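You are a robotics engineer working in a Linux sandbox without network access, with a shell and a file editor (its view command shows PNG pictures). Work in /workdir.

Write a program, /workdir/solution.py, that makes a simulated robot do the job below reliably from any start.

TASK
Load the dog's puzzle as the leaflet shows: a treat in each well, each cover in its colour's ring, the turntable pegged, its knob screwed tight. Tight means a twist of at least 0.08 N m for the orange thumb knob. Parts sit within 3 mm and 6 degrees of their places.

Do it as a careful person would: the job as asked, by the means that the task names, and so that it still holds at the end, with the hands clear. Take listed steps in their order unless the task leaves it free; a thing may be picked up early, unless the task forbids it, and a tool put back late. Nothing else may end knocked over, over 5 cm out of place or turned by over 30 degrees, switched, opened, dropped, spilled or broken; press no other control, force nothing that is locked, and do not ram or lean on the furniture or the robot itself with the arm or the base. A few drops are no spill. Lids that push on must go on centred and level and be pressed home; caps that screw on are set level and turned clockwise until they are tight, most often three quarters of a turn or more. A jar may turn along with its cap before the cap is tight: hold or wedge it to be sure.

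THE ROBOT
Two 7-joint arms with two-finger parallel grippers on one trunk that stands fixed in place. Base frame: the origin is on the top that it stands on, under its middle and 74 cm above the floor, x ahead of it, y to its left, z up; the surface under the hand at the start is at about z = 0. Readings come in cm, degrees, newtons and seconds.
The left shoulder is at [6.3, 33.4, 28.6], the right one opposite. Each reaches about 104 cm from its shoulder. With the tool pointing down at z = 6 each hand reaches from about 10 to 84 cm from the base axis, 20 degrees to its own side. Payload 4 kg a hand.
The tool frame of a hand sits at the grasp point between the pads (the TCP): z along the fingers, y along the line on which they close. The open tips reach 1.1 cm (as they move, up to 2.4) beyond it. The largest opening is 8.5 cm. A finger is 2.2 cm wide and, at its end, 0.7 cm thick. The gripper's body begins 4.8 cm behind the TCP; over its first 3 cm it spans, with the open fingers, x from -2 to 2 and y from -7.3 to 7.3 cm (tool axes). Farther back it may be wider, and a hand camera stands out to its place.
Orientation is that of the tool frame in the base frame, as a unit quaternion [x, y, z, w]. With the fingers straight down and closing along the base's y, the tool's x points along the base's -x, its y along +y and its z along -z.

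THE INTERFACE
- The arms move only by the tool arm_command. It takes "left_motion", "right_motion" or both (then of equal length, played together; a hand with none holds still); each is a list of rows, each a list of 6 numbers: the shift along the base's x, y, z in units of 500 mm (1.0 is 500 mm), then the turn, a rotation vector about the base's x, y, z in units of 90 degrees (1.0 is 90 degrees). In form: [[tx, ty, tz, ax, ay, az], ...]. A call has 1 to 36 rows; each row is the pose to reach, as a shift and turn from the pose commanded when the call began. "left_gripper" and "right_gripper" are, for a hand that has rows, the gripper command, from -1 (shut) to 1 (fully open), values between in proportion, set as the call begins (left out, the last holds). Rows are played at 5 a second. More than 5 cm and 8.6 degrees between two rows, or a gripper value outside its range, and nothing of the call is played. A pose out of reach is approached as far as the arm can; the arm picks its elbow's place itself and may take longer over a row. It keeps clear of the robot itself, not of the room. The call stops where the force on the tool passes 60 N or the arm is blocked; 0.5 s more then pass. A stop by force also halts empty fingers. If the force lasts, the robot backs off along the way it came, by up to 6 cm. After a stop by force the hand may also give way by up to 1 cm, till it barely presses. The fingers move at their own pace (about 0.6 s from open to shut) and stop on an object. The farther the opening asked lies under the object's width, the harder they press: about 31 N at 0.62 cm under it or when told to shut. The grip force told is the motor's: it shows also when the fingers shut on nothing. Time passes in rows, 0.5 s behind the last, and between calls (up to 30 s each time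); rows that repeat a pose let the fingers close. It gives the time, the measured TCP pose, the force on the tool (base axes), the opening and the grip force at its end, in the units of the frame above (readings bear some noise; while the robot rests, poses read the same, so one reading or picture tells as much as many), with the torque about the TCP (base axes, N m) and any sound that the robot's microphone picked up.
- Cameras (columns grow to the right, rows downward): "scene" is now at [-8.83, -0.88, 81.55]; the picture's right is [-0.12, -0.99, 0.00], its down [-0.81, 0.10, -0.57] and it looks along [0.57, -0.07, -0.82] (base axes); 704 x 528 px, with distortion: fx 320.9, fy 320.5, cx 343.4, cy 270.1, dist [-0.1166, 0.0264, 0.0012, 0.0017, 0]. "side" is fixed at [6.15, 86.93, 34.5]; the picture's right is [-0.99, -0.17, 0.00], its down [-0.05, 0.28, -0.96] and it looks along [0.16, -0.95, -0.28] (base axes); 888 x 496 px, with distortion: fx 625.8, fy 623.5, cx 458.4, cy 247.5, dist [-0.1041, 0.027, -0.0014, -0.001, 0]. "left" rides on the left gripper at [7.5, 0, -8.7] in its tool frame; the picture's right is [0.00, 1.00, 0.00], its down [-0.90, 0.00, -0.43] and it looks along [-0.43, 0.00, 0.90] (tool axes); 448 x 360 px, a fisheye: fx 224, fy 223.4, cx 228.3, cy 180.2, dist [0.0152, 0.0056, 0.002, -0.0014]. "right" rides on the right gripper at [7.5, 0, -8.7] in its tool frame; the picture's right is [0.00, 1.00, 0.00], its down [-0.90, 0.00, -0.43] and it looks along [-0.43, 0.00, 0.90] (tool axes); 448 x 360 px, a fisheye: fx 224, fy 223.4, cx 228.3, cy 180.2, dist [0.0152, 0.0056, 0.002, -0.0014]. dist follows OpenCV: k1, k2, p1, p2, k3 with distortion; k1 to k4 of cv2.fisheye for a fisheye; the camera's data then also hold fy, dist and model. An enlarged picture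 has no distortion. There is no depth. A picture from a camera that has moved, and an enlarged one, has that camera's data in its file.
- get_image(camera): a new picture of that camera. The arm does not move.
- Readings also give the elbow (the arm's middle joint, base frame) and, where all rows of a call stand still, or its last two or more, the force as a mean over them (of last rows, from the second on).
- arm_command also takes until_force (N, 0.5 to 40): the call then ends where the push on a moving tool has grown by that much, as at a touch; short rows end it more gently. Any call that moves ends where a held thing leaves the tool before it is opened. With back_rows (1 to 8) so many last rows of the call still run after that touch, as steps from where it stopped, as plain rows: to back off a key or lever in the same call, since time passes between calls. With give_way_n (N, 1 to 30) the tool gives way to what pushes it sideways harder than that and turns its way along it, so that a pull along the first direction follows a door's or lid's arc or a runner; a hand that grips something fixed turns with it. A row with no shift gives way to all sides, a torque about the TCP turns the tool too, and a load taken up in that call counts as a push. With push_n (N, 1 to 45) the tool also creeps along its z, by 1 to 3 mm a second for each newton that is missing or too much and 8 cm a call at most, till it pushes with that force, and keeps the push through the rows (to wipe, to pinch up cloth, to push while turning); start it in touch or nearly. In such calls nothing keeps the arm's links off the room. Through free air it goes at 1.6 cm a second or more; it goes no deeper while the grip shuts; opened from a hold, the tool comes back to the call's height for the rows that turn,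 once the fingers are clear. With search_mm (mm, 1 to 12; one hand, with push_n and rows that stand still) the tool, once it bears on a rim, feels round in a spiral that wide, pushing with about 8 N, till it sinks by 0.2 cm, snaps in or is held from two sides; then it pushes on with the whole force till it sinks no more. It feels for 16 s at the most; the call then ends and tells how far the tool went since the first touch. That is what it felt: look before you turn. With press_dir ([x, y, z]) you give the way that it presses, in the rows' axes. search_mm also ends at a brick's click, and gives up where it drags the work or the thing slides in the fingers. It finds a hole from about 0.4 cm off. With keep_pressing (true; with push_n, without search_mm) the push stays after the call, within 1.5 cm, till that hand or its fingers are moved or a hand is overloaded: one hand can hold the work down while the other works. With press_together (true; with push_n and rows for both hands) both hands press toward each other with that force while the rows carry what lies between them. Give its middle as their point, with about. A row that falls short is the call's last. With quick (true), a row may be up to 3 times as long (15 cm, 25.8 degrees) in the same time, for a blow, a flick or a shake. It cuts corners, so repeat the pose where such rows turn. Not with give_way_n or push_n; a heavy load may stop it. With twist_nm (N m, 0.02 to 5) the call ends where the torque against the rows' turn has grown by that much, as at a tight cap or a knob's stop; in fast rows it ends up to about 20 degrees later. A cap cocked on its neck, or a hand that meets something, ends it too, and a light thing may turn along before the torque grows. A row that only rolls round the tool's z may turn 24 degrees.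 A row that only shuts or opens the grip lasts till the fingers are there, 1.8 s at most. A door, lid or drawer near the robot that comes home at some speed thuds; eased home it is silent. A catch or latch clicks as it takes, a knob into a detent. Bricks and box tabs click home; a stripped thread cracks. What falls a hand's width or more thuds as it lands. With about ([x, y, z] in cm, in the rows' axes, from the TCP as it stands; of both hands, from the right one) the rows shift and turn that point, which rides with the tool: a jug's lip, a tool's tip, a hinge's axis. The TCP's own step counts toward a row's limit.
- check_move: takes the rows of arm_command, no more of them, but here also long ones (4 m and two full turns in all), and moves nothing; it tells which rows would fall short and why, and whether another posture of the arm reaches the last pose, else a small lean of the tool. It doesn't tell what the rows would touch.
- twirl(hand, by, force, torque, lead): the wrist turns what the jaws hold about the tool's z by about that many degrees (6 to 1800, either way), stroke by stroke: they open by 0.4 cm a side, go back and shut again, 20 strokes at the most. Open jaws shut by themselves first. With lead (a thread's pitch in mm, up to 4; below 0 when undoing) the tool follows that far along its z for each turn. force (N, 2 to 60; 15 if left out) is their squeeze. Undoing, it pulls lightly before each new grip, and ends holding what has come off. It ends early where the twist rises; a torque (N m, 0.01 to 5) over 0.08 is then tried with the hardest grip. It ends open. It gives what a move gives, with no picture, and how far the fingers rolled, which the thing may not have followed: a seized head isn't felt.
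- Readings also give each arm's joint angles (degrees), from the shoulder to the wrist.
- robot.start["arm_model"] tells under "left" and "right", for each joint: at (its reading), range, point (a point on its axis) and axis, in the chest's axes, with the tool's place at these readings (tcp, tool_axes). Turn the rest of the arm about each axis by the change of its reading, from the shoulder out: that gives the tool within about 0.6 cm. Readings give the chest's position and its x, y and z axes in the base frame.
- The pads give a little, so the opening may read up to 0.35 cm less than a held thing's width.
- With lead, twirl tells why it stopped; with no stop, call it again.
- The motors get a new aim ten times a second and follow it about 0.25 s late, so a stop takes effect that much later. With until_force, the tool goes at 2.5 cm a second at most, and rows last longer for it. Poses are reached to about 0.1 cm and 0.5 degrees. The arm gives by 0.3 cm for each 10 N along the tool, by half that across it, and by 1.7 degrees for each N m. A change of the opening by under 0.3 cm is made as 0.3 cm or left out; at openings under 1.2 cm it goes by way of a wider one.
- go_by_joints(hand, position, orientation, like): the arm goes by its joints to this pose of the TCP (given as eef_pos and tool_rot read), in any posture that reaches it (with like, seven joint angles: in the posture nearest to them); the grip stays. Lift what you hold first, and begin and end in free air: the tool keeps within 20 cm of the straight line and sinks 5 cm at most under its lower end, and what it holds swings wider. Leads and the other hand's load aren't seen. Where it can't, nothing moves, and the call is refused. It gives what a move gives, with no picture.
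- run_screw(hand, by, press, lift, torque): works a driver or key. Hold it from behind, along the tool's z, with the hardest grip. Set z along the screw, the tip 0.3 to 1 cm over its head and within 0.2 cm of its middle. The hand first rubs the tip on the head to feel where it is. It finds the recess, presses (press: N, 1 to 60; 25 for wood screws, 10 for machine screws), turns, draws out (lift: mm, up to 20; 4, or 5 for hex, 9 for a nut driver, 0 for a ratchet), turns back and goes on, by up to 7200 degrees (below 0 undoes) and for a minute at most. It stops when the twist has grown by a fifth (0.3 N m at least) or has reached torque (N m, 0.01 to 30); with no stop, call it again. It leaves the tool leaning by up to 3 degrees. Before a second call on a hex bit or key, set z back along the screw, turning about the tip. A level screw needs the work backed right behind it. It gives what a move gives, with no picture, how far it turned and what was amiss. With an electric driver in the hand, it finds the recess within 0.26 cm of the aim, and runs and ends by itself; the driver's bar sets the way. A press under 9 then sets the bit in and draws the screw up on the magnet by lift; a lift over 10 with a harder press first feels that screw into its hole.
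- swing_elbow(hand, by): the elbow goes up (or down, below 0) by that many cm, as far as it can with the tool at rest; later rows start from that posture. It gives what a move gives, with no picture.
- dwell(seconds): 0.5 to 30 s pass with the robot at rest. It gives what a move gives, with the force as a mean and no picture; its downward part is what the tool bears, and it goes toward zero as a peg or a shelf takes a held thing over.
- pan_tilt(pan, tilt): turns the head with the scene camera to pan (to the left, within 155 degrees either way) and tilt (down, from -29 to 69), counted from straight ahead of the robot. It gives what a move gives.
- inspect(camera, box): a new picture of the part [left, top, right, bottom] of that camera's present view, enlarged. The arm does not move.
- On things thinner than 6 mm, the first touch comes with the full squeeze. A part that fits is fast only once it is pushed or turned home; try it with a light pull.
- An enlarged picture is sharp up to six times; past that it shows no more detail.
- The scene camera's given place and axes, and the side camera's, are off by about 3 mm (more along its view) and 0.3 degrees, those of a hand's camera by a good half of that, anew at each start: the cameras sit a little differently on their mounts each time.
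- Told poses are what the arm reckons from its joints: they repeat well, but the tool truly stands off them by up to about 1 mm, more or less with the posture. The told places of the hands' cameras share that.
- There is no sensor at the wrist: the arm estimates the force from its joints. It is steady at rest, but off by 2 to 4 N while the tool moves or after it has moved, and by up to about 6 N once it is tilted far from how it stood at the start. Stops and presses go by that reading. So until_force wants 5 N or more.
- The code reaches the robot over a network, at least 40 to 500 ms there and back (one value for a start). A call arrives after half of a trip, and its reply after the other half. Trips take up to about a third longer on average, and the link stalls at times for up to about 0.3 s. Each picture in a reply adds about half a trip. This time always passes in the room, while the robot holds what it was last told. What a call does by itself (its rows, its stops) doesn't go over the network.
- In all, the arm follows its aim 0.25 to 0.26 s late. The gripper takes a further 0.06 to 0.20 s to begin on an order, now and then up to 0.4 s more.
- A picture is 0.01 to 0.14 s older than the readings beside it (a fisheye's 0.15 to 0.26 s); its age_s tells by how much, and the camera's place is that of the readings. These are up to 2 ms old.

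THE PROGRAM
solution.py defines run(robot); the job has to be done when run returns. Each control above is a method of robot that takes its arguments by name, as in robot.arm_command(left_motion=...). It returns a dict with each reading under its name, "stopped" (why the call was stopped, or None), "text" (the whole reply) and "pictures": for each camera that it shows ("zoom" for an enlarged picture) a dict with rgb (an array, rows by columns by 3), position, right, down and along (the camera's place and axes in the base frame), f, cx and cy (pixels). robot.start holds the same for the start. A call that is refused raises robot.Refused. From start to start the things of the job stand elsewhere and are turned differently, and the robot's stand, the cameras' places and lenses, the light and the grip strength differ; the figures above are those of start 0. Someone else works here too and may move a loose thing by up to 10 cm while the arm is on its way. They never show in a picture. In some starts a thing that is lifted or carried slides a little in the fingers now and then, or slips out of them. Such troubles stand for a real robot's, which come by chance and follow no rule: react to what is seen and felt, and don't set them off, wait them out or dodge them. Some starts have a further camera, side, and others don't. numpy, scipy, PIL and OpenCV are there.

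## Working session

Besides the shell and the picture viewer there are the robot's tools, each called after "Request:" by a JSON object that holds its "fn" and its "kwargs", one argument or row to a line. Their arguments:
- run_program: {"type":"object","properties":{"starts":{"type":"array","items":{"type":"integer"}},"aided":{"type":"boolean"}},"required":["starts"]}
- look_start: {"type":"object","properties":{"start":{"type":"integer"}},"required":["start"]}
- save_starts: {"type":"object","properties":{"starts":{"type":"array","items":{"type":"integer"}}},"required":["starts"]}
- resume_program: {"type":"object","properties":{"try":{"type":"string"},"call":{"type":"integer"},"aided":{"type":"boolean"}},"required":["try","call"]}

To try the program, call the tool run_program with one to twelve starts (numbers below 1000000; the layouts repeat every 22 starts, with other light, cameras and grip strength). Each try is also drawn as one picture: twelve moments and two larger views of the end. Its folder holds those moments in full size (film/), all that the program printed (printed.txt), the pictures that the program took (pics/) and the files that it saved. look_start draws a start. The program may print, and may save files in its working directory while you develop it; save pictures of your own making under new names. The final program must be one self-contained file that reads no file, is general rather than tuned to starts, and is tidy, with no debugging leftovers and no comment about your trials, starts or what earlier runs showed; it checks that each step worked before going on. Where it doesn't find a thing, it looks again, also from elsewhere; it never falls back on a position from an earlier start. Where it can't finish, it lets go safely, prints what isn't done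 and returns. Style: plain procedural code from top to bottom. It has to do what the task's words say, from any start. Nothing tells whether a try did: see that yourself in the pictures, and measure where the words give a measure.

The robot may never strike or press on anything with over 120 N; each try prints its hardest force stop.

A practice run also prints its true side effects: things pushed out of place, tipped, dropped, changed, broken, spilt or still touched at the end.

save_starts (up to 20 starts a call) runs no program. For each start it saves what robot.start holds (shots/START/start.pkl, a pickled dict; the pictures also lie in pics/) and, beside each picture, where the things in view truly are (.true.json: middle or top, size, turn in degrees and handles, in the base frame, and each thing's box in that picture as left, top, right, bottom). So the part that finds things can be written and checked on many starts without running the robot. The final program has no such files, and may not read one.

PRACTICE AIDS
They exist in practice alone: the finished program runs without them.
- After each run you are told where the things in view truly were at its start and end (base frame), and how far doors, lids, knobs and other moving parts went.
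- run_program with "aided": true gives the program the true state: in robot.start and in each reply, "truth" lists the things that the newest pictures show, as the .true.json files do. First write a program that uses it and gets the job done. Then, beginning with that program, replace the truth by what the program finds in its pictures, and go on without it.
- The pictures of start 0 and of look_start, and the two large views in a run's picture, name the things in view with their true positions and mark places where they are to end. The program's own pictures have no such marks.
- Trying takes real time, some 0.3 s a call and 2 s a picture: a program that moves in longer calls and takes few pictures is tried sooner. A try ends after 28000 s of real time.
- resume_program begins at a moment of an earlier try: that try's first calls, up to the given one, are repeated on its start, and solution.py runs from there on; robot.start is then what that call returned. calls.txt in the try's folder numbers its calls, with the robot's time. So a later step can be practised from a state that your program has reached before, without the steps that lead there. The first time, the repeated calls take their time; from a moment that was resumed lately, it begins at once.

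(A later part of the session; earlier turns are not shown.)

```bash
cd /workdir && cat src/5_find.py src/6_job.py
```

```text
# ---------------------------------------------------------------- finding things

PATTERNS = {
    "board": [(["teal"], [(oblong(-10.9, 24.7, -10.8, 10.8), -1), (oblong(*BOARD_OUTLINE), 1)]),
              (["red", "yellow", "green"], [(circle(3.1, 0, ring), 0.6) for ring in RINGS])],
    "turntable": [(["pale"], [(circle(9.5), -1), (circle(7.5), 1), (circle(1.65, 0, (4.5, 0)), -3),
                              (circle(0.75, 0, PEG_HOLE), -3)]),
                  (["teal"], [(circle(1.2, 0, paw), 2) for paw in ((-4.5, 0), (2.25, 3.9))])],
    "leaflet": [(["pale"], [(oblong(-4, 6, -26, 26), -1), (oblong(0, 6, -21, 21), 1)])],
}
LEVEL_SPREAD = np.array([1.0, 1.0, 0, 0, 0, 5.0])
WHOLE_TABLE = ((32, 0), 80)
LOOKOUTS = [(38, 8, 100, 0), (40, 38, 0, -10), (22, 5, 170, 15), (20, 42, 100, 35)]     # x, y, yaw, tilt: left hand
SURE, LIKELY = 0.7, 0.45    # shares of a part's outline that lie on a picture's edges
TRAY_TOP = 0.4


def look(robot, camera):
    """A picture taken at rest."""
    noted(robot.dwell(seconds=0.5))
    raw = robot.get_image(camera=camera)["pictures"][camera]
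    if camera not in GAINS:
        GAINS[camera] = colour_gain(raw)
    return {**prepared(raw, GAINS[camera], MOUNTS.get(camera, np.zeros(6))), "camera": camera}


def enlarged(robot, picture, point, radius):
    """The part of a picture's view round a point, enlarged; the picture itself if the point is out of view."""
    camera, size = picture["camera"], np.array(picture["rgb"].shape[1::-1])
    half = np.clip(radius * picture["f"] / np.linalg.norm(point - picture["pose"][:3, 3]), 36, size[1] / 2 - 1)
    centre = project(picture, point)
    if (centre < 0).any() or (centre > size).any():
        return picture
    centre = np.clip(centre, half, size - 1 - half)
    raw = robot.inspect(camera=camera, box=[int(edge) for edge in (*(centre - half), *(centre + half))])
    return prepared(raw["pictures"]["zoom"], GAINS[camera], MOUNTS.get(camera, np.zeros(6)))


def close_up(robot, picture, name, pose):
    return enlarged(robot, picture, middle(name, pose), 0.6 * max(THINGS[name][1:]) + 1.5)


def on_table(point):
    x, y, _ = carried(np.linalg.inv(FIXTURES["corner"]), point)
    return 4.5 < -x < FIXTURES["table"][0] and 4.5 < y < FIXTURES["table"][1]


def placed_pose(name):
    """The pose of a part that is in place, or None."""
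    return next((FIXTURES["board"] @ pose for placed, pose in PLACED if placed == name), None)


def support(view, name, point):
    """The height of what a part rests on at a point: the table, the tray, the board or the turntable."""
    turntable = placed_pose("turntable")
    if turntable is not None and np.hypot(*(point - turntable[:3, 3])[:2]) < 7.5:
        return BOARD_TOP + DISC_TOP
    if on_board(point):
        return BOARD_TOP
    if name == "treat" and np.nanmean(colour_map(view, "pale", circle(2.2, TRAY_TOP, point)[None])) > 0.4:
        return TRAY_TOP
    return 0.0


def candidates(view, name, centre, half, step):
    """Rough upright poses at which a view may show a thing within half (cm) of a centre, the likeliest first."""
    colour, width, height = THINGS[name]
    eye = view[0]["pose"][:3, 3]
    if name == "turntable":
        score, pose = match(view, PATTERNS[name], grid(centre, half, 2 * step, DISC_TOP), range(0, 360, 10))
        found = [(0, pose[:3, 3], heading(pose))] if score > 0.4 else []
    else:
        usual = 0.8 * width ** 2 + 0.5 * width * height
        found = [(abs(np.log(area / usual)), point, 0.0)
                 for point, area, _ in patches(view, colour, grid(centre, half, step, height / 2), 0.42 * width)
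                 if 0.35 < area / usual < 2.6]
    poses = []
    for _, point, yaw in sorted(found, key=lambda entry: entry[0]):
        if on_table(point) and leaflet_gap(np.linspace(eye, point, 100)).min() > 0.5:
            upper = point + (eye - point) * BOARD_TOP / (eye[2] - point[2])
            floor = support(view, name, upper if on_board(upper) else point)
            x, y, _ = point + (eye - point) * floor / (eye[2] - point[2])
            poses.append(pose_at((x, y, floor), yaw))
    poses.sort(key=lambda pose: name == "treat" and pose[2, 3] != TRAY_TOP)
    return [pose for pose in poses if is_free(name, pose)]


def is_free(name, pose):
    """Whether what shows at a pose can be a loose thing, not a treat in its well or a piece of something else."""
    if name == "stand":
        return pose[2, 3] == 0 and room_at(middle(name, pose)) > -0.5
    if name != "treat":
        return True
    taken = [(carried(FIXTURES["board"], (x, y, 0)), 1.9) for x, y in PLAIN_WELLS + RINGS]
    taken += [(middle(other, seen), THINGS[other][1] / 2 + 1.4)
              for other in ("peg", "knob", *COVERS) for seen in LOOSE.get(other, [])]
    return all(np.hypot(*(place - pose[:3, 3])[:2]) > radius for place, radius in taken)


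def is_new(name, pose):
    return all(np.hypot(*(middle(name, pose) - middle(name, known))[:2]) > THINGS[name][1] for known in LOOSE[name])


def shows_hole(picture, pose):
    """Whether a knob's upper face is dark in the middle, as its underside is."""
    centre, around = (sampled(picture["hsv"], project(picture, carried(pose, circle(radius, 1.8))[None]))[..., 2]
                      for radius in (0.15, 1.0))
    return np.median(centre) < 0.6 * np.median(around)


def resting_pose(picture, name, guess):
    """How a part rests near a rough upright pose, and the share of its outline that bears this out."""
    turns = name in ("treat", "turntable")
    fits = [fit([picture], name, guess @ pose_at((0, 0, 0), yaw), [1, 1, 0, 0, 0, 20 * turns], 1.0)[:2]
            for yaw in ((0, 30, -30) if name == "treat" else (0,))]
    if fits[0][1] < SURE and not turns:
        fits += [fit([picture], name, lying_pose(name, guess[:3, 3], yaw), [1, 1, 0, 0, 0, 20], 1.0)[:2]
                 for yaw in range(0, 360, 30)]
        fits.append(fit([picture], name, upturned(name, guess), [1, 1, 0, 0, 0, 0], 1.0)[:2])
    pose, share = max(fits, key=lambda result: result[1])
    if share < SURE:
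        askew, better, _ = fit([picture], name, pose, [1, 1, 1, 8, 8, 8 * turns], 1.0)
        if better > share + 0.15:
            return askew, better - 0.15
    if name == "knob" and lean(pose) != 90:
        upright = pose if lean(pose) < 90 else upturned(name, pose)
        pose = upturned(name, upright) if shows_hole(picture, upright) else upright
    return pose, share


def find_table(views):
    """Find the wooden table, which has walls behind it and to its right, and how much room each bare spot has."""
    points = grid((32, 0), 95, 0.5, 0)
    wood = np.max([np.nan_to_num(colour_map(view, "wood", points)) for view in views], axis=0) > 0.5
    _, labels, stats, _ = cv2.connectedComponentsWithStats(
        cv2.morphologyEx(wood.astype(np.uint8), cv2.MORPH_OPEN, disc(3, 0.5)))
    top = labels == 1 + stats[1:, cv2.CC_STAT_AREA].argmax()
    turned = pose_at((0, 0, 0), wrapped(cv2.minAreaRect(points[top][:, :2].astype(np.float32))[2], 90))
    low, high = np.percentile(carried(np.linalg.inv(turned), points[top]), (0.2, 99.8), axis=0)
    FIXTURES["corner"] = turned @ pose_at((high[0], low[1], 0))
    FIXTURES["table"] = (high - low)[:2]
    bare = cv2.morphologyEx(top.astype(np.uint8), cv2.MORPH_CLOSE, disc(3, 0.5))
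    FIXTURES["bare"] = points[top], 0.5 * cv2.distanceTransform(bare, cv2.DIST_L2, 5)[top]


def find_leaflet(view):
    score, pose = match(view, PATTERNS["leaflet"], grid((50, 0), 45, 0.5, 0), range(-40, 41, 2))
    if score > 0.4:
        FIXTURES["leaflet"] = fit(view[:1], "leaflet", pose, LEVEL_SPREAD, 2.0)[0]


def find_board(view, centre, half):
    """The board's likeliest pose within half (cm) of a centre, and the share of its outline that bears this out."""
    _, pose = match(view, PATTERNS["board"], grid(centre, half, 0.4, BOARD_TOP), range(0, 360, 5))
    return fit(view, "board", pose, LEVEL_SPREAD, 2.0)[:2]


def measure_board(view):
    """Measure the board's pose anew, since it may have been moved. Tells whether that worked."""
    fits = [fit(view, "board", FIXTURES["board"], LEVEL_SPREAD, 1.0)[:2]]
    if fits[0][1] < 0.5:
        fits.append(find_board(view, FIXTURES["board"][:3, 3], 25))
    pose, share = max(fits, key=lambda result: result[1])
    if share > 0.25:
        FIXTURES["board"] = pose
    return share > 0.25


def note_loose(robot, views, name):
    """Add the parts of a name that the cameras' present views show to those known, after a close look at each."""
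    doubtful = []
    for view in views:
        for guess in candidates(view, name, *WHOLE_TABLE, 0.2)[:10] if is_missing(name) else []:
            if is_missing(name) and is_new(name, guess):
                pose, share = resting_pose(close_up(robot, view[0], name, guess), name, guess)
                if share > SURE:
                    LOOSE[name].append(pose)
                elif share > LIKELY:
                    doubtful.append((share, pose))
    for _, pose in sorted(doubtful, key=lambda entry: -entry[0]):
        if is_missing(name) and is_new(name, pose):
            LOOSE[name].append(pose)


def is_missing(name):
    return len(LOOSE[name]) < len(SEATS[name])


def ring_places(view):
    """Which ring has which cover's colour."""
    rings = np.array([carried(FIXTURES["board"], circle(2.8, 0, ring)) for ring in RINGS])
    shares = [np.nansum(colour_map(view, THINGS[cover][0], rings), axis=1) for cover in COVERS]
    return {cover: [RINGS[index]] for cover, index in zip(COVERS, linear_sum_assignment(shares, maximize=True)[1])}


def survey(robot):
    """Look over the table with the head's camera and those of the parked hands, and note where everything is."""
    for hand in SIDES:
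        set_opening(robot, hand, 8.5)
    noted(robot.pan_tilt(pan=0, tilt=64))
    scene = look(robot, "scene")
    views = [[scene] + [enlarged(robot, scene, np.array([32.0, y, 0]), 30) for y in (27, -27)]]
    views += [[look(robot, hand)] for hand in SIDES]
    if "corner" not in FIXTURES:
        find_table(views)
    find_leaflet(views[0])
    for view in views:
        pose, share = find_board(view, (30, 0), 55)
        if share > 0.25:
            FIXTURES["board"] = pose
            break
    if "board" not in FIXTURES:
        raise RuntimeError("the board was not found")
    if not SEATS:
        SEATS.update(turntable=[(0, 0)], peg=[PEG_HOLE], knob=[(0, 0)], **ring_places(view), treat=PLAIN_WELLS + RINGS)
    LOOSE.clear()
    for name in SEATS:
        LOOSE[name] = []
        note_loose(robot, views, name)
    LOOSE["stand"] = candidates(views[0], "stand", *WHOLE_TABLE, 0.2)[:2]


def search(robot, name):
    """Look for a part all over the table: with the arms parked, then with the hands' cameras from nearer by."""
    for hand in SIDES:
        park(robot, hand)
    survey(robot)
    for hand, side in SIDES.items():
        for x, y, yaw, tilt in LOOKOUTS:
            lookout = pose_at((x, side * y, 34), side * yaw, tilt)
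            if not LOOSE[name] and np.isfinite(effort(hand, lookout[None], 8.5, 0)[0]) and travel(robot, hand, lookout):
                note_loose(robot, [[look(robot, hand)]], name)
    if not LOOSE[name]:
        raise RuntimeError(f"the {name} was not found")


def sight(robot, hand, name, near):
    """Measure the part nearest to a pose with a hand's camera, and note it as the first of its name.

    Gives its pose, or None if no such part shows.
    """
    wide = look(robot, hand)
    found = candidates([wide], name, middle(name, near), 18, 0.15)
    found.sort(key=lambda pose: np.linalg.norm(middle(name, pose) - middle(name, near)))
    LOOSE[name] = [pose for pose in LOOSE[name] if pose is not near]
    for guess in found[:3]:
        seen, share = resting_pose(close_up(robot, wide, name, guess), name, guess)
        if share > LIKELY:
            others, LOOSE[name] = LOOSE[name] + [pose for pose in found if pose[2, 3] == TRAY_TOP], [seen]
            for pose in others:
                if is_new(name, pose):
                    LOOSE[name].append(pose)
            return seen
    return None


def calibrate(robot, hand):
    """Find how a hand's camera sits on its mount, from three sides of one place over the board."""
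    for _ in range(3):
        centre = carried(FIXTURES["board"], (6.9, 0, 12))
        spots = grid(centre, 15, 1.5, centre[2]).reshape(-1, 3)
        away = np.degrees(np.arctan2(spots[:, 1] - SIDES[hand] * SHOULDER[1], spots[:, 0] - SHOULDER[0]))
        poses = np.array([[pose_at(spot, yaw + turn * SIDES[hand]) for spot, yaw in zip(spots, away)]
                          for turn in (-100, 0, 100)])
        cost = sum(effort(hand, row, 8.5, 0) for row in poses) + np.linalg.norm(spots - centre, axis=1)
        pictures = [look(robot, hand) for pose in poses[:, cost.argmin()] if travel(robot, hand, pose)]
        if len(pictures) == 3:
            _, share, mount = fit(pictures, "board", FIXTURES["board"], LEVEL_SPREAD, 1.6, np.full(6, 0.2))
            if share > 0.4:
                MOUNTS[hand] = mount
                return
        park(robot, hand)
        survey(robot)
    raise RuntimeError(f"the {hand} hand's camera could not be set against the board")


# ---------------------------------------------------------------- the job

ORDER = ["treat", "turntable", "peg", "knob", *COVERS]     # as on the leaflet
KNOB_TIGHT = 2.2    # the height of the knob's foot over the board when it is screwed down
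KNOB_TWIST = 0.15   # N m: well over the 0.08 that counts as tight
THREAD_PITCH = 1.25     # mm


def holds(hand, name):
    return abs(opening_of(hand) - BITES[name][1]) < 0.45


def seat_pose(name, where):
    return FIXTURES["board"] @ pose_at((*where, HEIGHTS[name][1]))


def load_balls(name, held):
    """Balls that fill a held part, in the hand's axes."""
    return np.c_[carried(held, circle(max(THINGS[name][1] / 2 - 1, 0.1), 1, count=12)), np.ones(12)]


def approach(robot, hand, name, pose, grip):
    """Bring the open hand close over a part, looking at it from above and from close by.

    Gives the part's pose and the grip as they were seen, or None if the part is not as it was thought to be.
    """
    set_opening(robot, hand, BITES[name][1] + 1.6)
    if not travel(robot, hand, raised(grip, CARRY_HEIGHT - pose[2, 3])):
        return None
    top = max(carried(pose, body)[:, 2].max() for body, _ in SHAPES[name])
    for _ in range(2):
        seen = sight(robot, hand, name, LOOSE[name][0])
        if seen is None:
            return None
        spin = heading(np.linalg.inv(pose) @ seen)
        if name != "turntable":
            seen = seen @ pose_at((0, 0, 0), (wrapped(spin, 90) if name == "treat" else 0) - spin)
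        if np.linalg.norm((seen - pose)[:3, 3]) > 1.5 or np.abs(seen - pose)[:3, :3].max() > 0.2:
            return None
        pose, grip = seen, seen @ np.linalg.inv(pose) @ grip
        settle(robot, hand, raised(grip, top + 1.2 + finger_drop(grip) - grip[2, 3]), (0, 0, -1.6))
    return pose, grip


def pick(robot, hand, name, pose, grip):
    """Grip a part that the hand is close over, and lift it. Gives its pose in the hand, or None."""
    if not glide(robot, hand, grip, 0.5, until_force=8):
        settle(robot, hand, grip, (0, 0, -1.6))
    if np.linalg.norm((hand_pose(hand) - grip)[:3, 3]) > 0.4:
        return None
    set_opening(robot, hand, 0)
    if not holds(hand, name):
        set_opening(robot, hand, max(opening_of(hand), BITES[name][1]) + 1.6)
        return None
    held = np.linalg.inv(hand_pose(hand)) @ pose
    held[1, 3] -= middle(name, held)[1]
    del LOOSE[name][0]
    rise(robot, hand, grip[2, 3] + CARRY_HEIGHT - pose[2, 3])
    return held


def measure_held(robot, hand, wide, name, held):
    """A held part's pose in the hand, measured anew, since it may have slid or turned between the pads."""
    frame = hand_pose(hand)
    picture = wide if name == "turntable" else enlarged(robot, wide, middle(name, frame @ held),
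                                                        0.55 * max(THINGS[name][1:]) + 1)
    pictures = [{**picture, "pose": np.linalg.inv(frame) @ picture["pose"]}]
    depth, spin = float(name != "treat"), 2.0 * (name == "turntable")
    pose, share, _ = fit(pictures, name, held, [0.3, 0.3, depth, 0, 0, spin], 0.8)
    if share < 0.6:
        turned, better, _ = fit(pictures, name, held, [0.5, 0.3, depth, 0, 10, spin], 1.5)
        if better > share + 0.15:
            return turned
    return pose if share > 0.3 else held


def aim(view, name, where):
    """Where a part is to go. The peg goes between the turntable's hole and the board's, if these differ."""
    goal = seat_pose(name, where)
    if name == "peg":
        turntable, share, _ = fit(view, "turntable", placed_pose("turntable"), LEVEL_SPREAD, 0.8)
        if share > 0.3:
            goal[:2, 3] += 0.65 * (carried(turntable, (*PEG_HOLE, 0)) - goal[:3, 3])[:2]
    return goal


def lower(robot, hand, name, held, place):
    """Lower a held part into its place till it bears, feeling for the way in if need be. Tells whether it is in."""
    above = raised(place, HEIGHTS[name][0] - HEIGHTS[name][1] + 0.8)
    if glide(robot, hand, raised(place, hand_pose(hand)[2, 3] - place[2, 3])) or glide(robot, hand, above, 1.5):
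        return False
    settle(robot, hand, above, held[:3, 3])
    if not holds(hand, name):
        return False
    glide(robot, hand, raised(place, 0 if name == "treat" else -0.4), 0.15, until_force=6)
    if hand_pose(hand)[2, 3] > place[2, 3] + 0.35 and holds(hand, name) and name != "treat":
        noted(robot.arm_command(**{hand + "_motion": [[0.0] * 6] * 3}, push_n=8, search_mm=4, press_dir=[0, 0, -1]))
    return hand_pose(hand)[2, 3] < place[2, 3] + 0.35 and holds(hand, name)


def put(robot, hand, name, held, where):
    """Carry a held part to its place on the board. Gives whether it got there, and its pose in the hand."""
    for _ in range(4):
        goal = seat_pose(name, where)
        places, cost = (array[0] for array in placings(hand, name, held[None], goal))
        cost += np.abs(joints_for(hand, places)[:, 6] - READINGS[hand + "_joint angles"][6]) / 200
        if not holds(hand, name) or not np.isfinite(cost.min()):
            break
        place = places[cost.argmin()]
        lookout = raised(viewing_poses(name, place[None])[0], CARRY_HEIGHT - (place @ held)[2, 3])
        if not travel(robot, hand, lookout, load_balls(name, held)):
            continue
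        wide = look(robot, hand)
        expected, held = held, measure_held(robot, hand, wide, name, held)
        view = [wide, enlarged(robot, wide, carried(FIXTURES["board"], (*where, 0)), 7)]
        if not holds(hand, name) or not measure_board(view):
            break
        place = aim(view, name, where) @ np.linalg.inv(goal) @ place @ expected @ np.linalg.inv(held)
        if np.linalg.norm((seat_pose(name, where) - goal)[:3, 3]) > 1.5 or lean(np.linalg.inv(expected) @ held) > 3:
            continue
        if lower(robot, hand, name, held, place):
            return True, held
        if holds(hand, name):
            rise(robot, hand, lookout[2, 3])
    return False, held


def set_down(robot, hand, name, held, spots):
    """Lower a held part till it bears: at the spot that is easiest to reach, or where it is if none is in reach."""
    options = [option for spot in spots for option in zip(*(array[0] for array in placings(hand, name, held[None], spot)))]
    place, cost = min(options, key=lambda option: option[1], default=(None, np.inf))
    if np.isfinite(cost):
        travel(robot, hand, raised(place, CARRY_HEIGHT), load_balls(name, held))
    for _ in range(2):
        foot = min(carried(hand_pose(hand) @ held, body)[:, 2].min() for body, _ in SHAPES[name])
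        if holds(hand, name) and foot > 0.2:
            glide(robot, hand, raised(hand_pose(hand), -foot - 0.3), 0.3, until_force=7)


def let_go(robot, hand, width):
    """Open the fingers to a width at least, and draw the hand straight up."""
    if opening_of(hand) < width - 0.3:
        set_opening(robot, hand, width)
    rise(robot, hand, CARRY_HEIGHT + 4)


def seated_pose(robot, hand, name, where):
    """A part's pose on the board if a hand's camera shows it in its place, else None; the knob at any height."""
    wide = look(robot, hand)
    measure_board([wide])
    goal = raised(seat_pose(name, where), -0.4 * (name == "knob"))
    close = close_up(robot, wide, name, goal)
    if name == "treat":
        found = patches([close], "brown", grid(goal[:2, 3], 1.7, 0.05, 2.5), 0.5)
        pose, good = goal, any(area > 1 and np.hypot(*(point - goal[:3, 3])[:2]) < 1.0 for point, area, _ in found)
    else:
        spread = [0.3, 0.3, name == "knob", 0, 0, 5 * (name == "turntable")]
        pose, share, _ = fit([close], name, goal, spread, 0.2 if name in COVERS else 0.8)
        off = np.linalg.inv(goal) @ pose
        good = share > 0.5 and np.hypot(*off[:2, 3]) < 0.3 and abs(heading(off)) < 1.8
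    return np.linalg.inv(FIXTURES["board"]) @ pose if good else None


def start_thread(robot, hand, axis):
    """Press the held knob onto its stud and turn it clockwise about a point on its axis, so that its thread takes."""
    rows = [[0.0] * 6] * 3 + [[0, 0, 0, 0, 0, -turn / 90] for turn in range(8, 241, 8)]
    noted(robot.arm_command(**{hand + "_motion": rows}, about=(axis - hand_pose(hand)[:3, 3]).tolist(),
                            push_n=6, press_dir=[0, 0, -1]))


def twirl_tight(robot, hand, axis):
    """Turn the knob till it meets the twist wanted twice in a row. Tells whether it did."""
    for _ in range(10):
        set_opening(robot, hand, BITES["knob"][1] + 0.8)
        grip = pose_at((*axis[:2], BOARD_TOP + KNOB_TIGHT + 3.35), heading(hand_pose(hand)))
        settle(robot, hand, grip, (0, 0, -1.6))
        stopped = noted(robot.twirl(hand=hand, by=1800, force=15, torque=KNOB_TWIST, lead=THREAD_PITCH))
        if stopped and ("twist" not in stopped or READINGS["fingers rolled"] < 20):
            return "twist" in stopped
    return False


def screw(robot, hand):
    """Screw the knob that the hand holds on its stud tight. Gives its pose on the board, or None if it came off."""
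    axis = hand_pose(hand)[:3, 3]
    for _ in range(3):
        start_thread(robot, hand, axis)
        tight = twirl_tight(robot, hand, axis)
        let_go(robot, hand, BITES["knob"][1] + 0.8)
        found = seated_pose(robot, hand, "knob", (0, 0))
        if found is None or (tight and found[2, 3] < KNOB_TIGHT + 0.4):
            return found
        axis = carried(FIXTURES["board"] @ found, (0, 0, BITES["knob"][0] + 1.6))
        grips = np.array([pose_at(axis, yaw) for yaw in range(0, 360, 10)])
        grip = grips[np.abs(joints_for(hand, grips)[:, 6] * SIDES[hand] + 100).argmin()]
        travel(robot, hand, raised(grip, 5))
        glide(robot, hand, grip, 0.5, until_force=8)
        set_opening(robot, hand, 0)
    raise RuntimeError("the knob could not be screwed tight")


def deliver(robot, hand, name, held, spot):
    """Take a held part to its place, or else to the table, and let go. Notes where it is seen to be then."""
    arrived, held = put(robot, hand, name, held, SEATS[name][0]) if spot is None else (False, held)
    if not arrived and holds(hand, name):
        set_down(robot, hand, name, held, free_spots(name, np.eye(4)) if spot is None else [spot])
    last = hand_pose(hand) @ held
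    where = min(SEATS[name], key=lambda where: np.linalg.norm((seat_pose(name, where) - last)[:2, 3]))
    if arrived and name == "knob":
        found = screw(robot, hand)
    else:
        let_go(robot, hand, BITES[name][1] + 0.8 if holds(hand, name) else 6)
        near = name != "knob" and np.linalg.norm((seat_pose(name, where) - last)[:2, 3]) < 12
        found = seated_pose(robot, hand, name, where) if near else None
    if found is None:
        sight(robot, hand, name, last)
    else:
        SEATS[name].remove(where)
        PLACED.append((name, found))


def install(robot, name):
    """Bring a part to its place on the board and check that it sits there, trying again as needed."""
    wanted, failed = len(SEATS[name]), []
    for _ in range(16):
        if not LOOSE[name]:
            search(robot, name)
        pose = LOOSE[name][0]
        hand, grip, spot = plan_step(name, pose, seat_pose(name, SEATS[name][0]), failed)
        if hand is None:
            del LOOSE[name][0]
            continue
        failed.append((hand, grip))
        seen = approach(robot, hand, name, pose, grip)
        held = None if seen is None else pick(robot, hand, name, *seen)
        if held is None:
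            let_go(robot, hand, 0)
        else:
            deliver(robot, hand, name, held, spot)
        if len(SEATS[name]) < wanted:
            return
    raise RuntimeError(f"the {name} could not be brought to its place")


def run(robot):
    for store in (READINGS, GAINS, MOUNTS, FIXTURES, LOOSE, SEATS, PLACED):
        store.clear()
    READINGS.update(robot.start)
    try:
        park_at_first(robot)
        survey(robot)
        for hand in ("left", "right"):
            calibrate(robot, hand)
        for name in ORDER:
            while SEATS[name]:
                install(robot, name)
        print("Done: the puzzle is loaded.")
    except (RuntimeError, robot.Refused) as trouble:
        print(f"Stopped: {trouble}. Not done: {', '.join(name for name in ORDER if SEATS.get(name, True))}.")
    for hand in SIDES:
        let_go(robot, hand, min(opening_of(hand) + 0.8, 8.5))
        if "board" in FIXTURES:
            park(robot, hand)
```

```bash
cd /workdir && for f in build.sh ed.py lib.py hook.py events.py harvest.py moves.py replay.py; do echo "#### $f"; cat dev/$f; done; ls runs | tail -30; ls /tmp/*.py
```

```text
#### build.sh
#!/bin/bash
cd /workdir; cat src/[0-9]_*.py > solution.py; [ "$1" = clean ] || cat dev/hook.py >> solution.py; [ -n "$2" ] && cat $2 >> solution.py; python3 -m pyflakes solution.py 2>/dev/null; python3 -c "import ast;ast.parse(open('/workdir/solution.py').read())"; wc -l solution.py
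#### ed.py
def sub(f,a,b):
    f='/workdir/src/'+[x for x in __import__('os').listdir('/workdir/src') if x.startswith(str(f))][0]
    s=open(f).read(); assert s.count(a)==1,(f,a,s.count(a)); open(f,'w').write(s.replace(a,b))
def between(f,start,end,new):
    f='/workdir/src/'+[x for x in __import__('os').listdir('/workdir/src') if x.startswith(str(f))][0]
    s=open(f).read(); i=s.index(start); j=s.index(end,i) if end else len(s); open(f,'w').write(s[:i]+new+s[j:])
#### lib.py
import glob,pickle,sys,numpy as np,cv2
src=''.join(open(f).read() for f in sorted(glob.glob('/workdir/src/[0-9]_*.py')))
exec(compile(src,'main','exec'))
np.set_printoptions(precision=2,suppress=True,linewidth=200)
def overlay(pic,name,pose,scale=1.0,im=None,col=(255,0,255)):
    if im is None: im=cv2.resize(pic['rgb'],None,fx=scale,fy=scale,interpolation=cv2.INTER_CUBIC).copy()
    pts,_,_=outline_points([(carried(pose,b),s) for b,s in SHAPES[name]],pic['pose'][:3,3])
    for u in project(pic,pts):
        if u[0]>-1000: cv2.circle(im,tuple(int(v) for v in ((u+.5)*scale-.5)*8),8,col,-1,cv2.LINE_AA,3)
    return im
def sheet(ims,cols,path='/tmp/v.png',w=None):
    if w: ims=[cv2.resize(i,(w,int(w*i.shape[0]/i.shape[1])),interpolation=cv2.INTER_AREA) for i in ims]
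    H=max(i.shape[0] for i in ims); W=max(i.shape[1] for i in ims); rows=-(-len(ims)//cols)
    out=np.zeros((rows*H,cols*W,3),np.uint8)
    for k,i in enumerate(ims): out[k//cols*H:k//cols*H+i.shape[0],k%cols*W:k%cols*W+i.shape[1]]=i
    cv2.imwrite(path,out[:,:,::-1])
def board_truth(t):
    a=np.radians(t['yaw']); return pose_at([t['centre'][0]-6.9*np.cos(a),t['centre'][1]-6.9*np.sin(a),3.2],t['yaw'])
TN={'red cover':'red puzzle cover','yellow cover':'yellow puzzle cover','green cover':'green puzzle cover','turntable':'puzzle turntable','peg':'locking peg','knob':'orange thumb knob','treat':'dog treat','board':'puzzle board','stand':'peg stand'}
def calls(kind,*pats):
    for d in sorted(sum((glob.glob('/workdir/runs/'+p) for p in pats),[])):
        try: C=pickle.load(open(d+'/calls.pkl','rb'))
        except FileNotFoundError: continue
        for c in C:
            if c['call']==kind: yield c
def pic(entry):
    raw,gain,mount=entry; f=raw['file'] if raw['file'].startswith('/') else '/workdir/'+raw['file']
    return prepared({**raw,'rgb':cv2.imread(f)[:,:,::-1].copy()},gain,mount)
def restore(c):
    import copy
    st=copy.deepcopy(c['state'])
    FIXTURES.clear(); FIXTURES.update(st['FIXTURES']); LOOSE.clear(); LOOSE.update(st['LOOSE']); PLACED[:]=st['PLACED']
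def truth_of(c,name,point):
    T=[t for t in c['truth'] or [] if t['name']==TN[name]]
    return min(T,key=lambda t:np.linalg.norm(point-t['centre'])) if T else None
#### hook.py


# ================= DEV HOOK =================
import pickle as _pk, time as _tm, traceback as _tb
_LOG=[None]; _REC=[]; _N=[0]; _TRUTH=[None]
def _fmt(v):
    if isinstance(v,np.ndarray) and v.shape==(4,4): return '<%.2f %.2f %.2f y%.1f l%.1f>'%(*v[:3,3],heading(v),lean(v))
    if isinstance(v,np.ndarray): return str(np.round(v,2).tolist()) if v.size<9 else 'arr'
    if isinstance(v,(float,np.floating)): return '%.2f'%v
    if isinstance(v,(list,tuple)): return '['+' '.join(_fmt(x) for x in v[:8])+']'
    if isinstance(v,dict): return 'pic'
    if isinstance(v,_Proxy): return ''
    return str(v)
def _log(*a):
    _LOG[0].write('%3d %6.1f '%(_N[0],READINGS.get('time',0))+' '.join(_fmt(x) for x in a)+'\n'); _LOG[0].flush()
class _Proxy:
    def __init__(s,r): s._r=r; s.start=r.start; s.Refused=r.Refused
    def __getattr__(s,n):
        def f(**k):
            try: r=getattr(s._r,n)(**k)
            except s.Refused as e:
                _REC.append((n,k,str(e))); _log('!! REFUSED',n,str(e)[:300]); raise
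            _N[0]+=1
            q=dict(r); q['pictures']={c:{a:b for a,b in p.items() if a!='rgb'} for c,p in r.get('pictures',{}).items()}; _REC.append((n,k,q))
            if r.get('truth'): _TRUTH[0]=r['truth']
            h=k.get('hand') or ('left' if 'left_motion' in k else 'right')
            if n in('arm_command','go_by_joints','twirl'):
                odd=[x for x in r if 'reach' in x]
                extra={a:b for a,b in k.items() if a in('until_force','search_mm',h+'_gripper')}
                _log('      .',n[:3],h[0],str(extra) if extra else '',r[h+'_eef_pos'],'w',r[h+'_gripper_width'],'F',r[h+'_wrist_force'],str([round(a) for a in r[h+'_joint angles']]),('STOP '+r['stopped'][:110]) if r['stopped'] else '',str(odd) if odd else '',
                     str([l for l in r['text'].split('\n') if not l.startswith(('left_','right_','time','chest','head','left joints','right joints'))]) if n=='twirl' or 'search_mm' in k or 'sound' in r['text'] else '')
            return r
        return f
_TN={'red cover':'red puzzle cover','yellow cover':'yellow puzzle cover','green cover':'green puzzle cover','turntable':'puzzle turntable','peg':'locking peg','knob':'orange thumb knob','treat':'dog treat','board':'puzzle board'}
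def _true(name,pose):
    T=[t for t in _TRUTH[0] or [] if t['name']==_TN.get(name)]
    if not T or pose is None: return ''
    m=carried(pose,(6.9,0,0)) if name=='board' else middle(name,pose); t=min(T,key=lambda t:np.linalg.norm(m-t['centre']))
    return 'ERR %s yaw %.1f tilt %s'%(_fmt(m-t['centre']),wrapped(heading(pose)-t['yaw'],90 if name=='treat' else 360),t['tilt'])
def _wrap(n,pre=False,post=None):
    f=globals()[n]
    def g(*a,**k):
        if pre: _log('>>',n,*a)
        r=f(*a,**k)
        if post: post(a,r)
        return r
    globals()[n]=g
_wrap('install',True); _wrap('search',True); _wrap('plan_relay',True,lambda a,r:_log('relay',r))
_wrap('survey',False,lambda a,r:[_log('survey',n,v) for n,v in list(FIXTURES.items())+list(LOOSE.items())])
_wrap('calibrate',False,lambda a,r:_log('mount',a[1],MOUNTS[a[1]]))
_wrap('pick',True,lambda a,r:_log('picked',r)); _wrap('put',False,lambda a,r:_log('put',r)); _wrap('lower',True,lambda a,r:_log('lowered',r,'dz',hand_pose(a[1])[2,3]-a[4][2,3],'dxy',(hand_pose(a[1])@a[3]-a[4]@a[3])[:2,3]))
_wrap('sight',False,lambda a,r:_log('sight',a[2],r,_true(a[2],r)))
_wrap('fit',False,lambda a,r:_log('   fit',a[1],len(a[0]),r[0],'share',r[1]))
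_wrap('measure_held',False,lambda a,r:_log('held',a[3],a[4],'->',r,_true(a[3],hand_pose(a[1])@r)))
_wrap('measure_board',False,lambda a,r:_log('board',r,FIXTURES['board'],_true('board',FIXTURES['board'])))
_wrap('seated_pose',False,lambda a,r:_log('SEATED' if r is not None else '!! NOT SEATED',a[2],r,_true(a[2],FIXTURES['board']@a[3])))
_run=run
def run(robot,log=None):
    _LOG[0]=log or open('log.txt','w'); t=_tm.time()
    try: _run(_Proxy(robot))
    except Exception:
        _log(_tb.format_exc()); print(_tb.format_exc()[-600:])
    finally:
        if not log:
            s=dict(robot.start); s['pictures']={}; _pk.dump((s,_REC),open('rec.pkl','wb'))
        print('sim',READINGS.get('time'),'real',round(_tm.time()-t),'calls',_N[0])
#### events.py
import sys,re,glob
for d in sorted(sum((glob.glob(a) for a in sys.argv[1:]),[]),key=lambda d:(d[:8],int(d.split('start')[1]))):
    print('==',d); cur=''
    n=0
    for l in open(d+'/log.txt'):
        if '>> install' in l: cur=l.split('install')[1].strip()[:14]
        show=False
        if any(k in l for k in ('picked None','put False','!!','>> search','>> plan_relay','lowered False','Traceback','Error','board False','search_mm','sound')): show=True
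        if 'STOP' in l and 'changed by as much' not in l and 'twist at the wrist rose' not in l: show=True
        m=re.search(r'held .*<(\S+) (\S+) (\S+) y(\S+) l(\S+)> -> <(\S+) (\S+) (\S+) y(\S+) l(\S+)>',l)
        if m:
            v=list(map(float,m.groups()))
            if max(abs(v[i]-v[i+5]) for i in range(3))>0.13 or abs(v[4]-v[9])>1: show=True
        m=re.search(r'ERR \[(\S+), (\S+), (\S+)\] yaw (\S+) tilt (\S+)',l)
        if m and 'SEATED' not in l:
            v=list(map(float,m.groups()))
            if max(abs(x) for x in v[:3])>0.22 or v[4]>0: show=True
        if show and n<22:
            n+=1; print(' ',cur,'|',re.sub(r'\s+',' ',l)[:200])
#### harvest.py
# replays runs with their own solution.py and dumps the perception calls
import sys,glob,pickle,io,os,numpy as np,cv2
def harvest(d):
    g={}; src=open(d+'/solution.py').read(); exec(compile(src,'sol','exec'),g)
    class Diverged(BaseException): pass
    class Fake:
        class Refused(Exception): pass
        def __init__(s):
            s.start,s.rec=pickle.load(open(d+'/rec.pkl','rb')); s.i=0
            s.files=[f for f in sorted(glob.glob(d+'/pics/*.png'),key=lambda f:int(os.path.basename(f).split('_')[0])) if not os.path.basename(f).startswith('000_')]; s.k=0
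        def __getattr__(s,n):
            def f(**k):
                if s.i>=len(s.rec) or s.rec[s.i][0]!=n: raise Diverged(s.i,n)
                r=s.rec[s.i][2]; s.i+=1
                if isinstance(r,str): raise s.Refused(r)
                r=dict(r); r['pictures']={c:dict(p) for c,p in r['pictures'].items()}
                for c,p in r['pictures'].items():
                    p['rgb']=cv2.imread(s.files[s.k])[:,:,::-1].copy(); p['file']=s.files[s.k]; s.k+=1
                return r
            return f
    out=[]; pics=[]; import copy
    op=g['prepared']
    def prep(raw,gain=(1.,1.,1.),mount=np.zeros(6)):
        if np.any(np.array(gain)!=1): pics.append(({k:v for k,v in raw.items() if k!='rgb'},np.array(gain),np.array(mount)))
        return op(raw,gain,mount)
    g['prepared']=prep
    def wrap(n):
        f=g[n]
        def h(*a):
            k=len(pics); st=copy.deepcopy({x:g[x] for x in('FIXTURES','LOOSE','PLACED')})
            r=f(*a); hand=a[1] if len(a)>1 and a[1] in('left','right') else None
            out.append(dict(call=n,run=d,n=g['_N'][0],args=[x for x in a[1:] if not isinstance(x,dict)],result=r,pics=pics[k-(n=='measure_held'):],state=st,after=copy.deepcopy(g['FIXTURES']),truth=g['_TRUTH'][0],hand=g['hand_pose'](hand) if hand else None))
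            return r
        g[n]=h
    for n in('survey','sight','measure_held','seated_pose'): wrap(n)
    try: g['run'](Fake(),io.StringIO())
    except Diverged as e: print('diverged',d,e)
    pickle.dump(out,open(d+'/calls.pkl','wb'))
for d in sum((glob.glob(a) for a in sys.argv[1:]),[]): harvest(d)
#### moves.py
# jumps of things in the logged truth that the hands did not cause, and slides in the hand
import sys,glob,pickle,numpy as np
for d in sorted(sum((glob.glob(a) for a in sys.argv[1:]),[])):
    s,rec=pickle.load(open(d+'/rec.pkl','rb'))
    last={}; treats=[]
    for i,(n,k,r) in enumerate([('start',{},s)]+rec):
        if isinstance(r,str) or not r.get('truth') or (i and not r['pictures']): continue
        for t in r['truth']:
            c=np.array(t['centre']); nm=t['name']
            low=t['foot_top_z'][0]<0.6
            if nm=='dog treat':
                if low and not any(np.linalg.norm(c-o)<0.6 for o in treats):
                    if len(treats)>=5: print(d,i,'t',r.get('time'),'new treat place',c,t['tilt'])
                    treats.append(c)
                continue
            if nm in last and low and np.linalg.norm(c-last[nm][0])>0.6: print(d,last[nm][1],'..',i,'t',r.get('time'),nm,last[nm][0],'->',c,'tilt',t['tilt'])
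            last[nm]=(c,i)
#### replay.py
exec(open('/workdir/dev/lib.py').read())
exec(open('/workdir/dev/hook.py').read())
import io,os,re
class Diverged(BaseException): pass
class Fake:
    class Refused(Exception): pass
    def __init__(s,d,stop=None):
        s.start,s.rec=pickle.load(open(d+'/rec.pkl','rb')); s.i=0; s.stop=stop
        s.files=[f for f in sorted(glob.glob(d+'/pics/*.png'),key=lambda f:int(os.path.basename(f).split('_')[0])) if not os.path.basename(f).startswith('000_')]; s.k=0
    def __getattr__(s,n):
        def f(**k):
            if s.i>=len(s.rec) or s.rec[s.i][0]!=n or s.i==s.stop: raise Diverged(s.i,n)
            r=s.rec[s.i][2]; s.i+=1
            if isinstance(r,str): raise s.Refused(r)
            r=dict(r); r['pictures']={c:dict(p) for c,p in r['pictures'].items()}
            for c,p in r['pictures'].items():
                assert s.files[s.k].endswith(c+'.png'),(s.files[s.k],c); p['rgb']=cv2.imread(s.files[s.k])[:,:,::-1].copy(); p['file']=s.files[s.k]; s.k+=1
            return r
        return f
def replay(d,stop=None):
    out=io.StringIO(); _N[0]=0; _REC.clear()
    try: run(Fake(d,stop),out)
    except Diverged as e: print('diverged',e)
003_start19
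004_start19
005_start19
006_start0
008_start20
009_start12
009_start16
009_start2
009_start3
010_start0
010_start18
010_start3
011_start1
011_start10
011_start11
011_start13
011_start14
011_start15
011_start4
011_start5
011_start6
011_start7
011_start8
011_start9
/tmp/h.py
/tmp/h2.py
/tmp/h3.py
/tmp/h4.py
/tmp/h5.py
/tmp/h6.py
/tmp/h7.py
/tmp/mont.py
/tmp/t.py
/tmp/t1.py
/tmp/t2.py
/tmp/t3.py
/tmp/t4.py
/tmp/t5.py
/tmp/t6.py
```

```bash
cd /workdir && cat backup/src_011/6_job.py | sed -n 1,260p; cat /tmp/t4.py
```

```text
# ---------------------------------------------------------------- the job

# The height of a part's foot over the board's top where it may first touch, and where it is home.
HEIGHTS = {"treat": (0.0, -2.2), "turntable": (3.25, 0.0), "peg": (DISC_TOP, -1.7), "knob": (3.25, 3.0),
           **dict.fromkeys(COVERS, (0.0, -0.7))}
KNOB_TIGHT = 2.2    # the height of the knob's foot when it is screwed down
KNOB_TWIST = 0.15   # N m: well over the 0.08 that counts as tight


def holds(hand, name):
    return abs(opening_of(hand) - BITES[name][1]) < 0.45


def forget(name, pose):
    LOOSE[name] = [other for other in LOOSE[name] if other is not pose]


def pick(robot, hand, name, pose, grip):
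    """Look at a part from above and from close by, grip it and lift it. Gives its pose in the hand, or None."""
    set_opening(robot, hand, BITES[name][1] + 1.6)
    top = middle(name, pose)[2] + max(THINGS[name][2] / 2, THINGS[name][1] / 2 * (lean(pose) > 45))
    lift = CARRY_HEIGHT - pose[2, 3]
    if not travel(robot, hand, raised(grip, lift)):
        return None
    for height in (top + 1.2 + finger_drop(grip) - grip[2, 3], 0):
        seen = sight(robot, hand, name, pose)
        forget(name, pose)
        if seen is None:
            return None
        turn = heading(seen) - heading(pose)
        if lean(seen) < 45 and name != "turntable":
            seen = seen @ pose_at((0, 0, 0), (wrapped(turn, 90) if name == "treat" else 0) - turn)
        LOOSE[name].insert(0, seen)
        if np.linalg.norm(seen[:3, 3] - pose[:3, 3]) > 1.5 or np.abs(seen[:3, :3] - pose[:3, :3]).max() > 0.2:
            return None
        pose, grip = seen, seen @ np.linalg.inv(pose) @ grip
        if height:
            glide(robot, hand, raised(grip, height), 2.0)
    settle(robot, hand, raised(grip, hand_pose(hand)[2, 3] - grip[2, 3]), (0, 0, -1.6))
    if glide(robot, hand, grip, 0.5, until_force=8):
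        return None
    settle(robot, hand, grip, (0, 0, -1.6))
    set_opening(robot, hand, 0)
    if not holds(hand, name):
        return None
    held = np.linalg.inv(hand_pose(hand)) @ pose
    held[1, 3] = 0
    forget(name, pose)
    rise(robot, hand, grip[2, 3] + lift)
    return held


def measure_held(robot, hand, wide, name, held):
    """A held part's pose in the hand, measured anew, since it may have slid."""
    frame = hand_pose(hand)
    picture = wide if name == "turntable" else enlarged(robot, wide, middle(name, frame @ held),
                                                        0.55 * max(THINGS[name][1:]) + 0.6)
    pictures = [{**picture, "pose": np.linalg.inv(frame) @ picture["pose"]}]
    spin = 2.0 * (name == "turntable")
    pose, share, _ = fit(pictures, name, held, [0.3, 0.3, 0, *np.abs(held[:3, 2]) * (0, 0, spin)], 0.8)
    return pose if share > 0.3 else held


def aim(pictures, name, seat):
    """Where a part is to go. The peg goes between the turntable's hole and the board's, if these differ."""
    goal = FIXTURES["board"] @ seat
    if name == "peg":
        turntable, share, _ = fit(pictures, "turntable", placed_pose("turntable"), LEVEL_SPREAD, 0.8)
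        if share > 0.3:
            goal[:2, 3] += 0.65 * (carried(turntable, (*PEG_HOLE, 0)) - goal[:3, 3])[:2]
    return goal


def lower(robot, hand, name, held, place, entry):
    """Lower a held part into its place till it bears, feeling for the way in if need be. Tells whether it is in."""
    glide(robot, hand, raised(place, hand_pose(hand)[2, 3] - place[2, 3]))
    glide(robot, hand, raised(place, entry + 0.8), 1.5)
    settle(robot, hand, raised(place, entry + 0.8), held[:3, 3])
    if not holds(hand, name):
        return False
    if name == "treat":
        return not glide(robot, hand, place, 0.2, until_force=6)
    glide(robot, hand, raised(place, -0.4), 0.15, until_force=6)
    if hand_pose(hand)[2, 3] > place[2, 3] + 0.35 and holds(hand, name):
        noted(robot.arm_command(**{hand + "_motion": [[0.0] * 6] * 3}, push_n=8, search_mm=4, press_dir=[0, 0, -1]))
    return hand_pose(hand)[2, 3] < place[2, 3] + 0.35 and holds(hand, name)


def put(robot, hand, name, held, seat, spot=None):
    """Carry a held part to its seat on the board, or to a spot on the table. Tells whether it got there."""
    radius = max(THINGS[name][1] / 2 - 1, 0.1)
    for _ in range(5):
        goal = FIXTURES["board"] @ seat if spot is None else spot
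        places, cost = (array[0] for array in placings(hand, name, held[None], goal))
        cost += np.abs(joints_for(hand, places)[:, 6] - READINGS[hand + "_joint angles"][6]) / 200
        if not holds(hand, name) or not np.isfinite(cost.min()):
            return False
        place, lift = places[cost.argmin()], CARRY_HEIGHT - goal[2, 3]
        load = np.c_[carried(held, circle(radius, 1, count=12)), np.ones(12)]
        view = viewing_poses(name, place[None])[0]
        view[2, 3] += CARRY_HEIGHT - (place @ held)[2, 3]
        if not travel(robot, hand, view, load):
            continue
        wide = look(robot, hand)
        measured = measure_held(robot, hand, wide, name, held)
        aimed = goal
        if spot is None:
            pictures = [wide, enlarged(robot, wide, goal[:3, 3] * (1, 1, 0) + (0, 0, BOARD_TOP), 7)]
            if not measure_board(pictures):
                raise RuntimeError("the board is out of sight")
            aimed = aim(pictures, name, seat)
        place = aimed @ np.linalg.inv(goal) @ place @ held @ np.linalg.inv(measured)
        held = measured
        if np.linalg.norm(aimed[:3, 3] - goal[:3, 3]) > 1.5 or not holds(hand, name):
            continue
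        entry = 0 if spot is not None or name == "treat" else HEIGHTS[name][0] - HEIGHTS[name][1]
        if lower(robot, hand, name, held, place, entry):
            return True
        rise(robot, hand, view[2, 3])
    return False


def let_go(robot, hand, clear):
    """Open the fingers a little and draw the hand straight up."""
    set_opening(robot, hand, opening_of(hand) + clear)
    rise(robot, hand, max(hand_pose(hand)[2, 3] + 5, CARRY_HEIGHT + 3))


def screw(robot, hand):
    """Turn the knob clockwise till its twist has risen to the torque wanted. Tells whether it did."""
    for _ in range(8):
        stopped = noted(robot.twirl(hand=hand, by=1800, force=15, torque=KNOB_TWIST, lead=1.25))
        if stopped:
            return "twist" in stopped
    return False


def seated_pose(robot, hand, name, seat):
    """A part's pose on the board if a hand's camera shows it in its place, else None."""
    wide = look(robot, hand)
    measure_board([wide])
    goal = FIXTURES["board"] @ seat
    if name == "knob":
        goal[2, 3] = BOARD_TOP + KNOB_TIGHT
    close = enlarged(robot, wide, middle(name, goal), 0.6 * max(THINGS[name][1:]) + 1.5)
    if name == "treat":
        found = patches([close], "brown", grid(goal[:2, 3], 1.7, 0.05, 2.5), 0.5)
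        return seat if any(area > 1 and np.hypot(*(point - goal[:3, 3])[:2]) < 0.9 for point, area, _ in found) else None
    spin = 5.0 * (name == "turntable")
    pose, share, _ = fit([close], name, goal, [0.3, 0.3, 0, 0, 0, spin], 0.2 if name in COVERS else 0.8)
    off = np.linalg.inv(goal) @ pose
    if share > 0.5 and np.linalg.norm(off[:3, 3]) < 0.22 and abs(heading(off)) < 1.8:
        return np.linalg.inv(FIXTURES["board"]) @ pose
    return None


def install(robot, name, where):
    """Bring a part to its place on the board and check that it sits there, trying again as needed."""
    seat = pose_at((*where, HEIGHTS[name][1]))
    for _ in range(14):
        if not LOOSE[name]:
            search(robot, name)
        pose, goal, spot = LOOSE[name][0], FIXTURES["board"] @ seat, None
        cost, hand, grip = plan_move(name, pose, goal)
        if cost > 25:
            relay_cost, relay = plan_relay(name, pose, goal)
            if relay_cost < cost:
                spot = relay
                cost, hand, grip = plan_move(name, pose, spot)
        if hand is None:
            forget(name, pose)
            continue
        if hand not in MOUNTS:
            calibrate(robot, hand)
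        held = pick(robot, hand, name, pose, grip)
        if held is None:
            let_go(robot, hand, 0 if opening_of(hand) > BITES[name][1] + 1 else 1.6)
            continue
        arrived = put(robot, hand, name, held, seat, spot)
        if holds(hand, name) and not arrived:
            raise RuntimeError(f"the {name} would not go in")
        last = hand_pose(hand) @ held
        tight = name != "knob" or (arrived and spot is None and screw(robot, hand))
        let_go(robot, hand, 0.8 if arrived else 6)
        found = seated_pose(robot, hand, name, seat) if tight and spot is None else None
        if found is not None:
            PLACED.append((name, found))
            return
        seen = sight(robot, hand, name, last)
        if seen is not None:
            LOOSE[name].insert(0, seen)
    raise RuntimeError(f"the {name} could not be brought to its place")


def ring_places(robot):
    """Which ring has which cover's colour."""
    scene = look(robot, "scene")
    view = [scene, enlarged(robot, scene, carried(FIXTURES["board"], (15, 0, 0)), 14)]
    rings = np.array([carried(FIXTURES["board"], circle(2.8, 0, ring)) for ring in RINGS])
    shares = [np.nansum(colour_map(view, THINGS[cover][0], rings), axis=1) for cover in COVERS]
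    return {cover: RINGS[index] for cover, index in zip(COVERS, linear_sum_assignment(shares, maximize=True)[1])}


def run(robot):
    for store in (READINGS, GAINS, MOUNTS, FIXTURES, LOOSE, PLACED):
        store.clear()
    READINGS.update(robot.start)
    steps = [("treat", well) for well in PLAIN_WELLS + RINGS]
    steps += [("turntable", (0, 0)), ("peg", PEG_HOLE), ("knob", (0, 0))]
    try:
        park_at_first(robot)
        survey(robot)
        steps += ring_places(robot).items()
        for name, where in steps:
            install(robot, name, where)
        print("Done: the puzzle is loaded.")
    except (RuntimeError, robot.Refused) as trouble:
        print(f"Stopped: {trouble}. Not done: {', '.join(name for name, _ in steps[len(PLACED):])}.")
    park(robot)
exec(open('/workdir/dev/lib.py').read())
import json,time
NM={'red puzzle cover':'red cover','yellow puzzle cover':'yellow cover','green puzzle cover':'green cover','puzzle turntable':'turntable','locking peg':'peg','orange thumb knob':'knob','peg stand':'stand','dog treat':'treat'}
def setup(s):
    T={}
    for f in glob.glob('/workdir/shots/%d/pics/*.true.json'%s)+glob.glob('/workdir/shots/%d/pics/*.true.json'%(s+22)):
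        for t in json.load(open(f))['things']: T.setdefault((t['name'],round(t['centre'][0]/3) if t['name']=='dog treat' else 0,round(t['centre'][1]/3) if t['name']=='dog treat' else 0),t)
    LOOSE.clear(); PLACED.clear(); FIXTURES.clear(); sy=None
    for t in T.values():
        P=pose_at([*t['centre'][:2],t['foot_top_z'][0]],t['yaw'])
        if t['name'] in NM: LOOSE.setdefault(NM[t['name']],[]).append(P)
        if t['name']=='puzzle board': FIXTURES['board']=board_truth(t)
        if t['name']=='leaflet': FIXTURES['leaflet']=pose_at([*t['centre'][:2],0],t['yaw']+90)@pose_at([-9.65,0,0])
        if t['name']=='peg stand': sy=t['centre'][1]
    FIXTURES['corner']=pose_at([75,(sy or 28)-108,0])
    for h in SIDES:
        p=parking_pose(h); READINGS.update({h+'_eef_pos':p[:3,3],h+'_tool_rot':Rotation.from_matrix(p[:3,:3]@TOOL).as_quat(),h+'_joint angles':joints_for(h,p[None])[0]})
if __name__=='__main__':
  for s in range(22):
    setup(s); B=FIXTURES['board']; out=[]; t0=time.time()
    steps=[('treat',(*w,1.0)) for w in PLAIN_WELLS+RINGS]+[('turntable',(0,0,3.2)),('peg',(0,-4.5,1.35)),('knob',(0,0,6.2)),('green cover',(18.5,0,2.5)),('yellow cover',(12.3,-4.6,2.5)),('red cover',(12.3,4.6,2.5))]
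    for name,g in steps:
        loc=pose_at(np.array(g)-[0,0,3.2]); goal=B@loc
        if not LOOSE.get(name): out.append('?'); continue
        pose=LOOSE[name][0]; c,h,grip=plan_move(name,pose,goal)
        o='%s%.0f/%.0f'%(h[0].upper(),lean(grip),c) if h else 'none'
        if c>15: cr,sp=plan_relay(name,pose,goal); o+='>%.0f'%cr
        out.append(name[:2]+':'+o); LOOSE[name].pop(0); PLACED.append((name,loc))
    print(s,' '.join(out),'%.1fs'%(time.time()-t0))
  q=joints_for('left',parking_pose('left')[None]); print(q,abs(poses_for('left',q)[0]-parking_pose('left')).max()); P=pose_at([30,-10,5],50,20); q=joints_for('right',P[None]); print(q,abs(poses_for('right',q)[0]-P).max())
```

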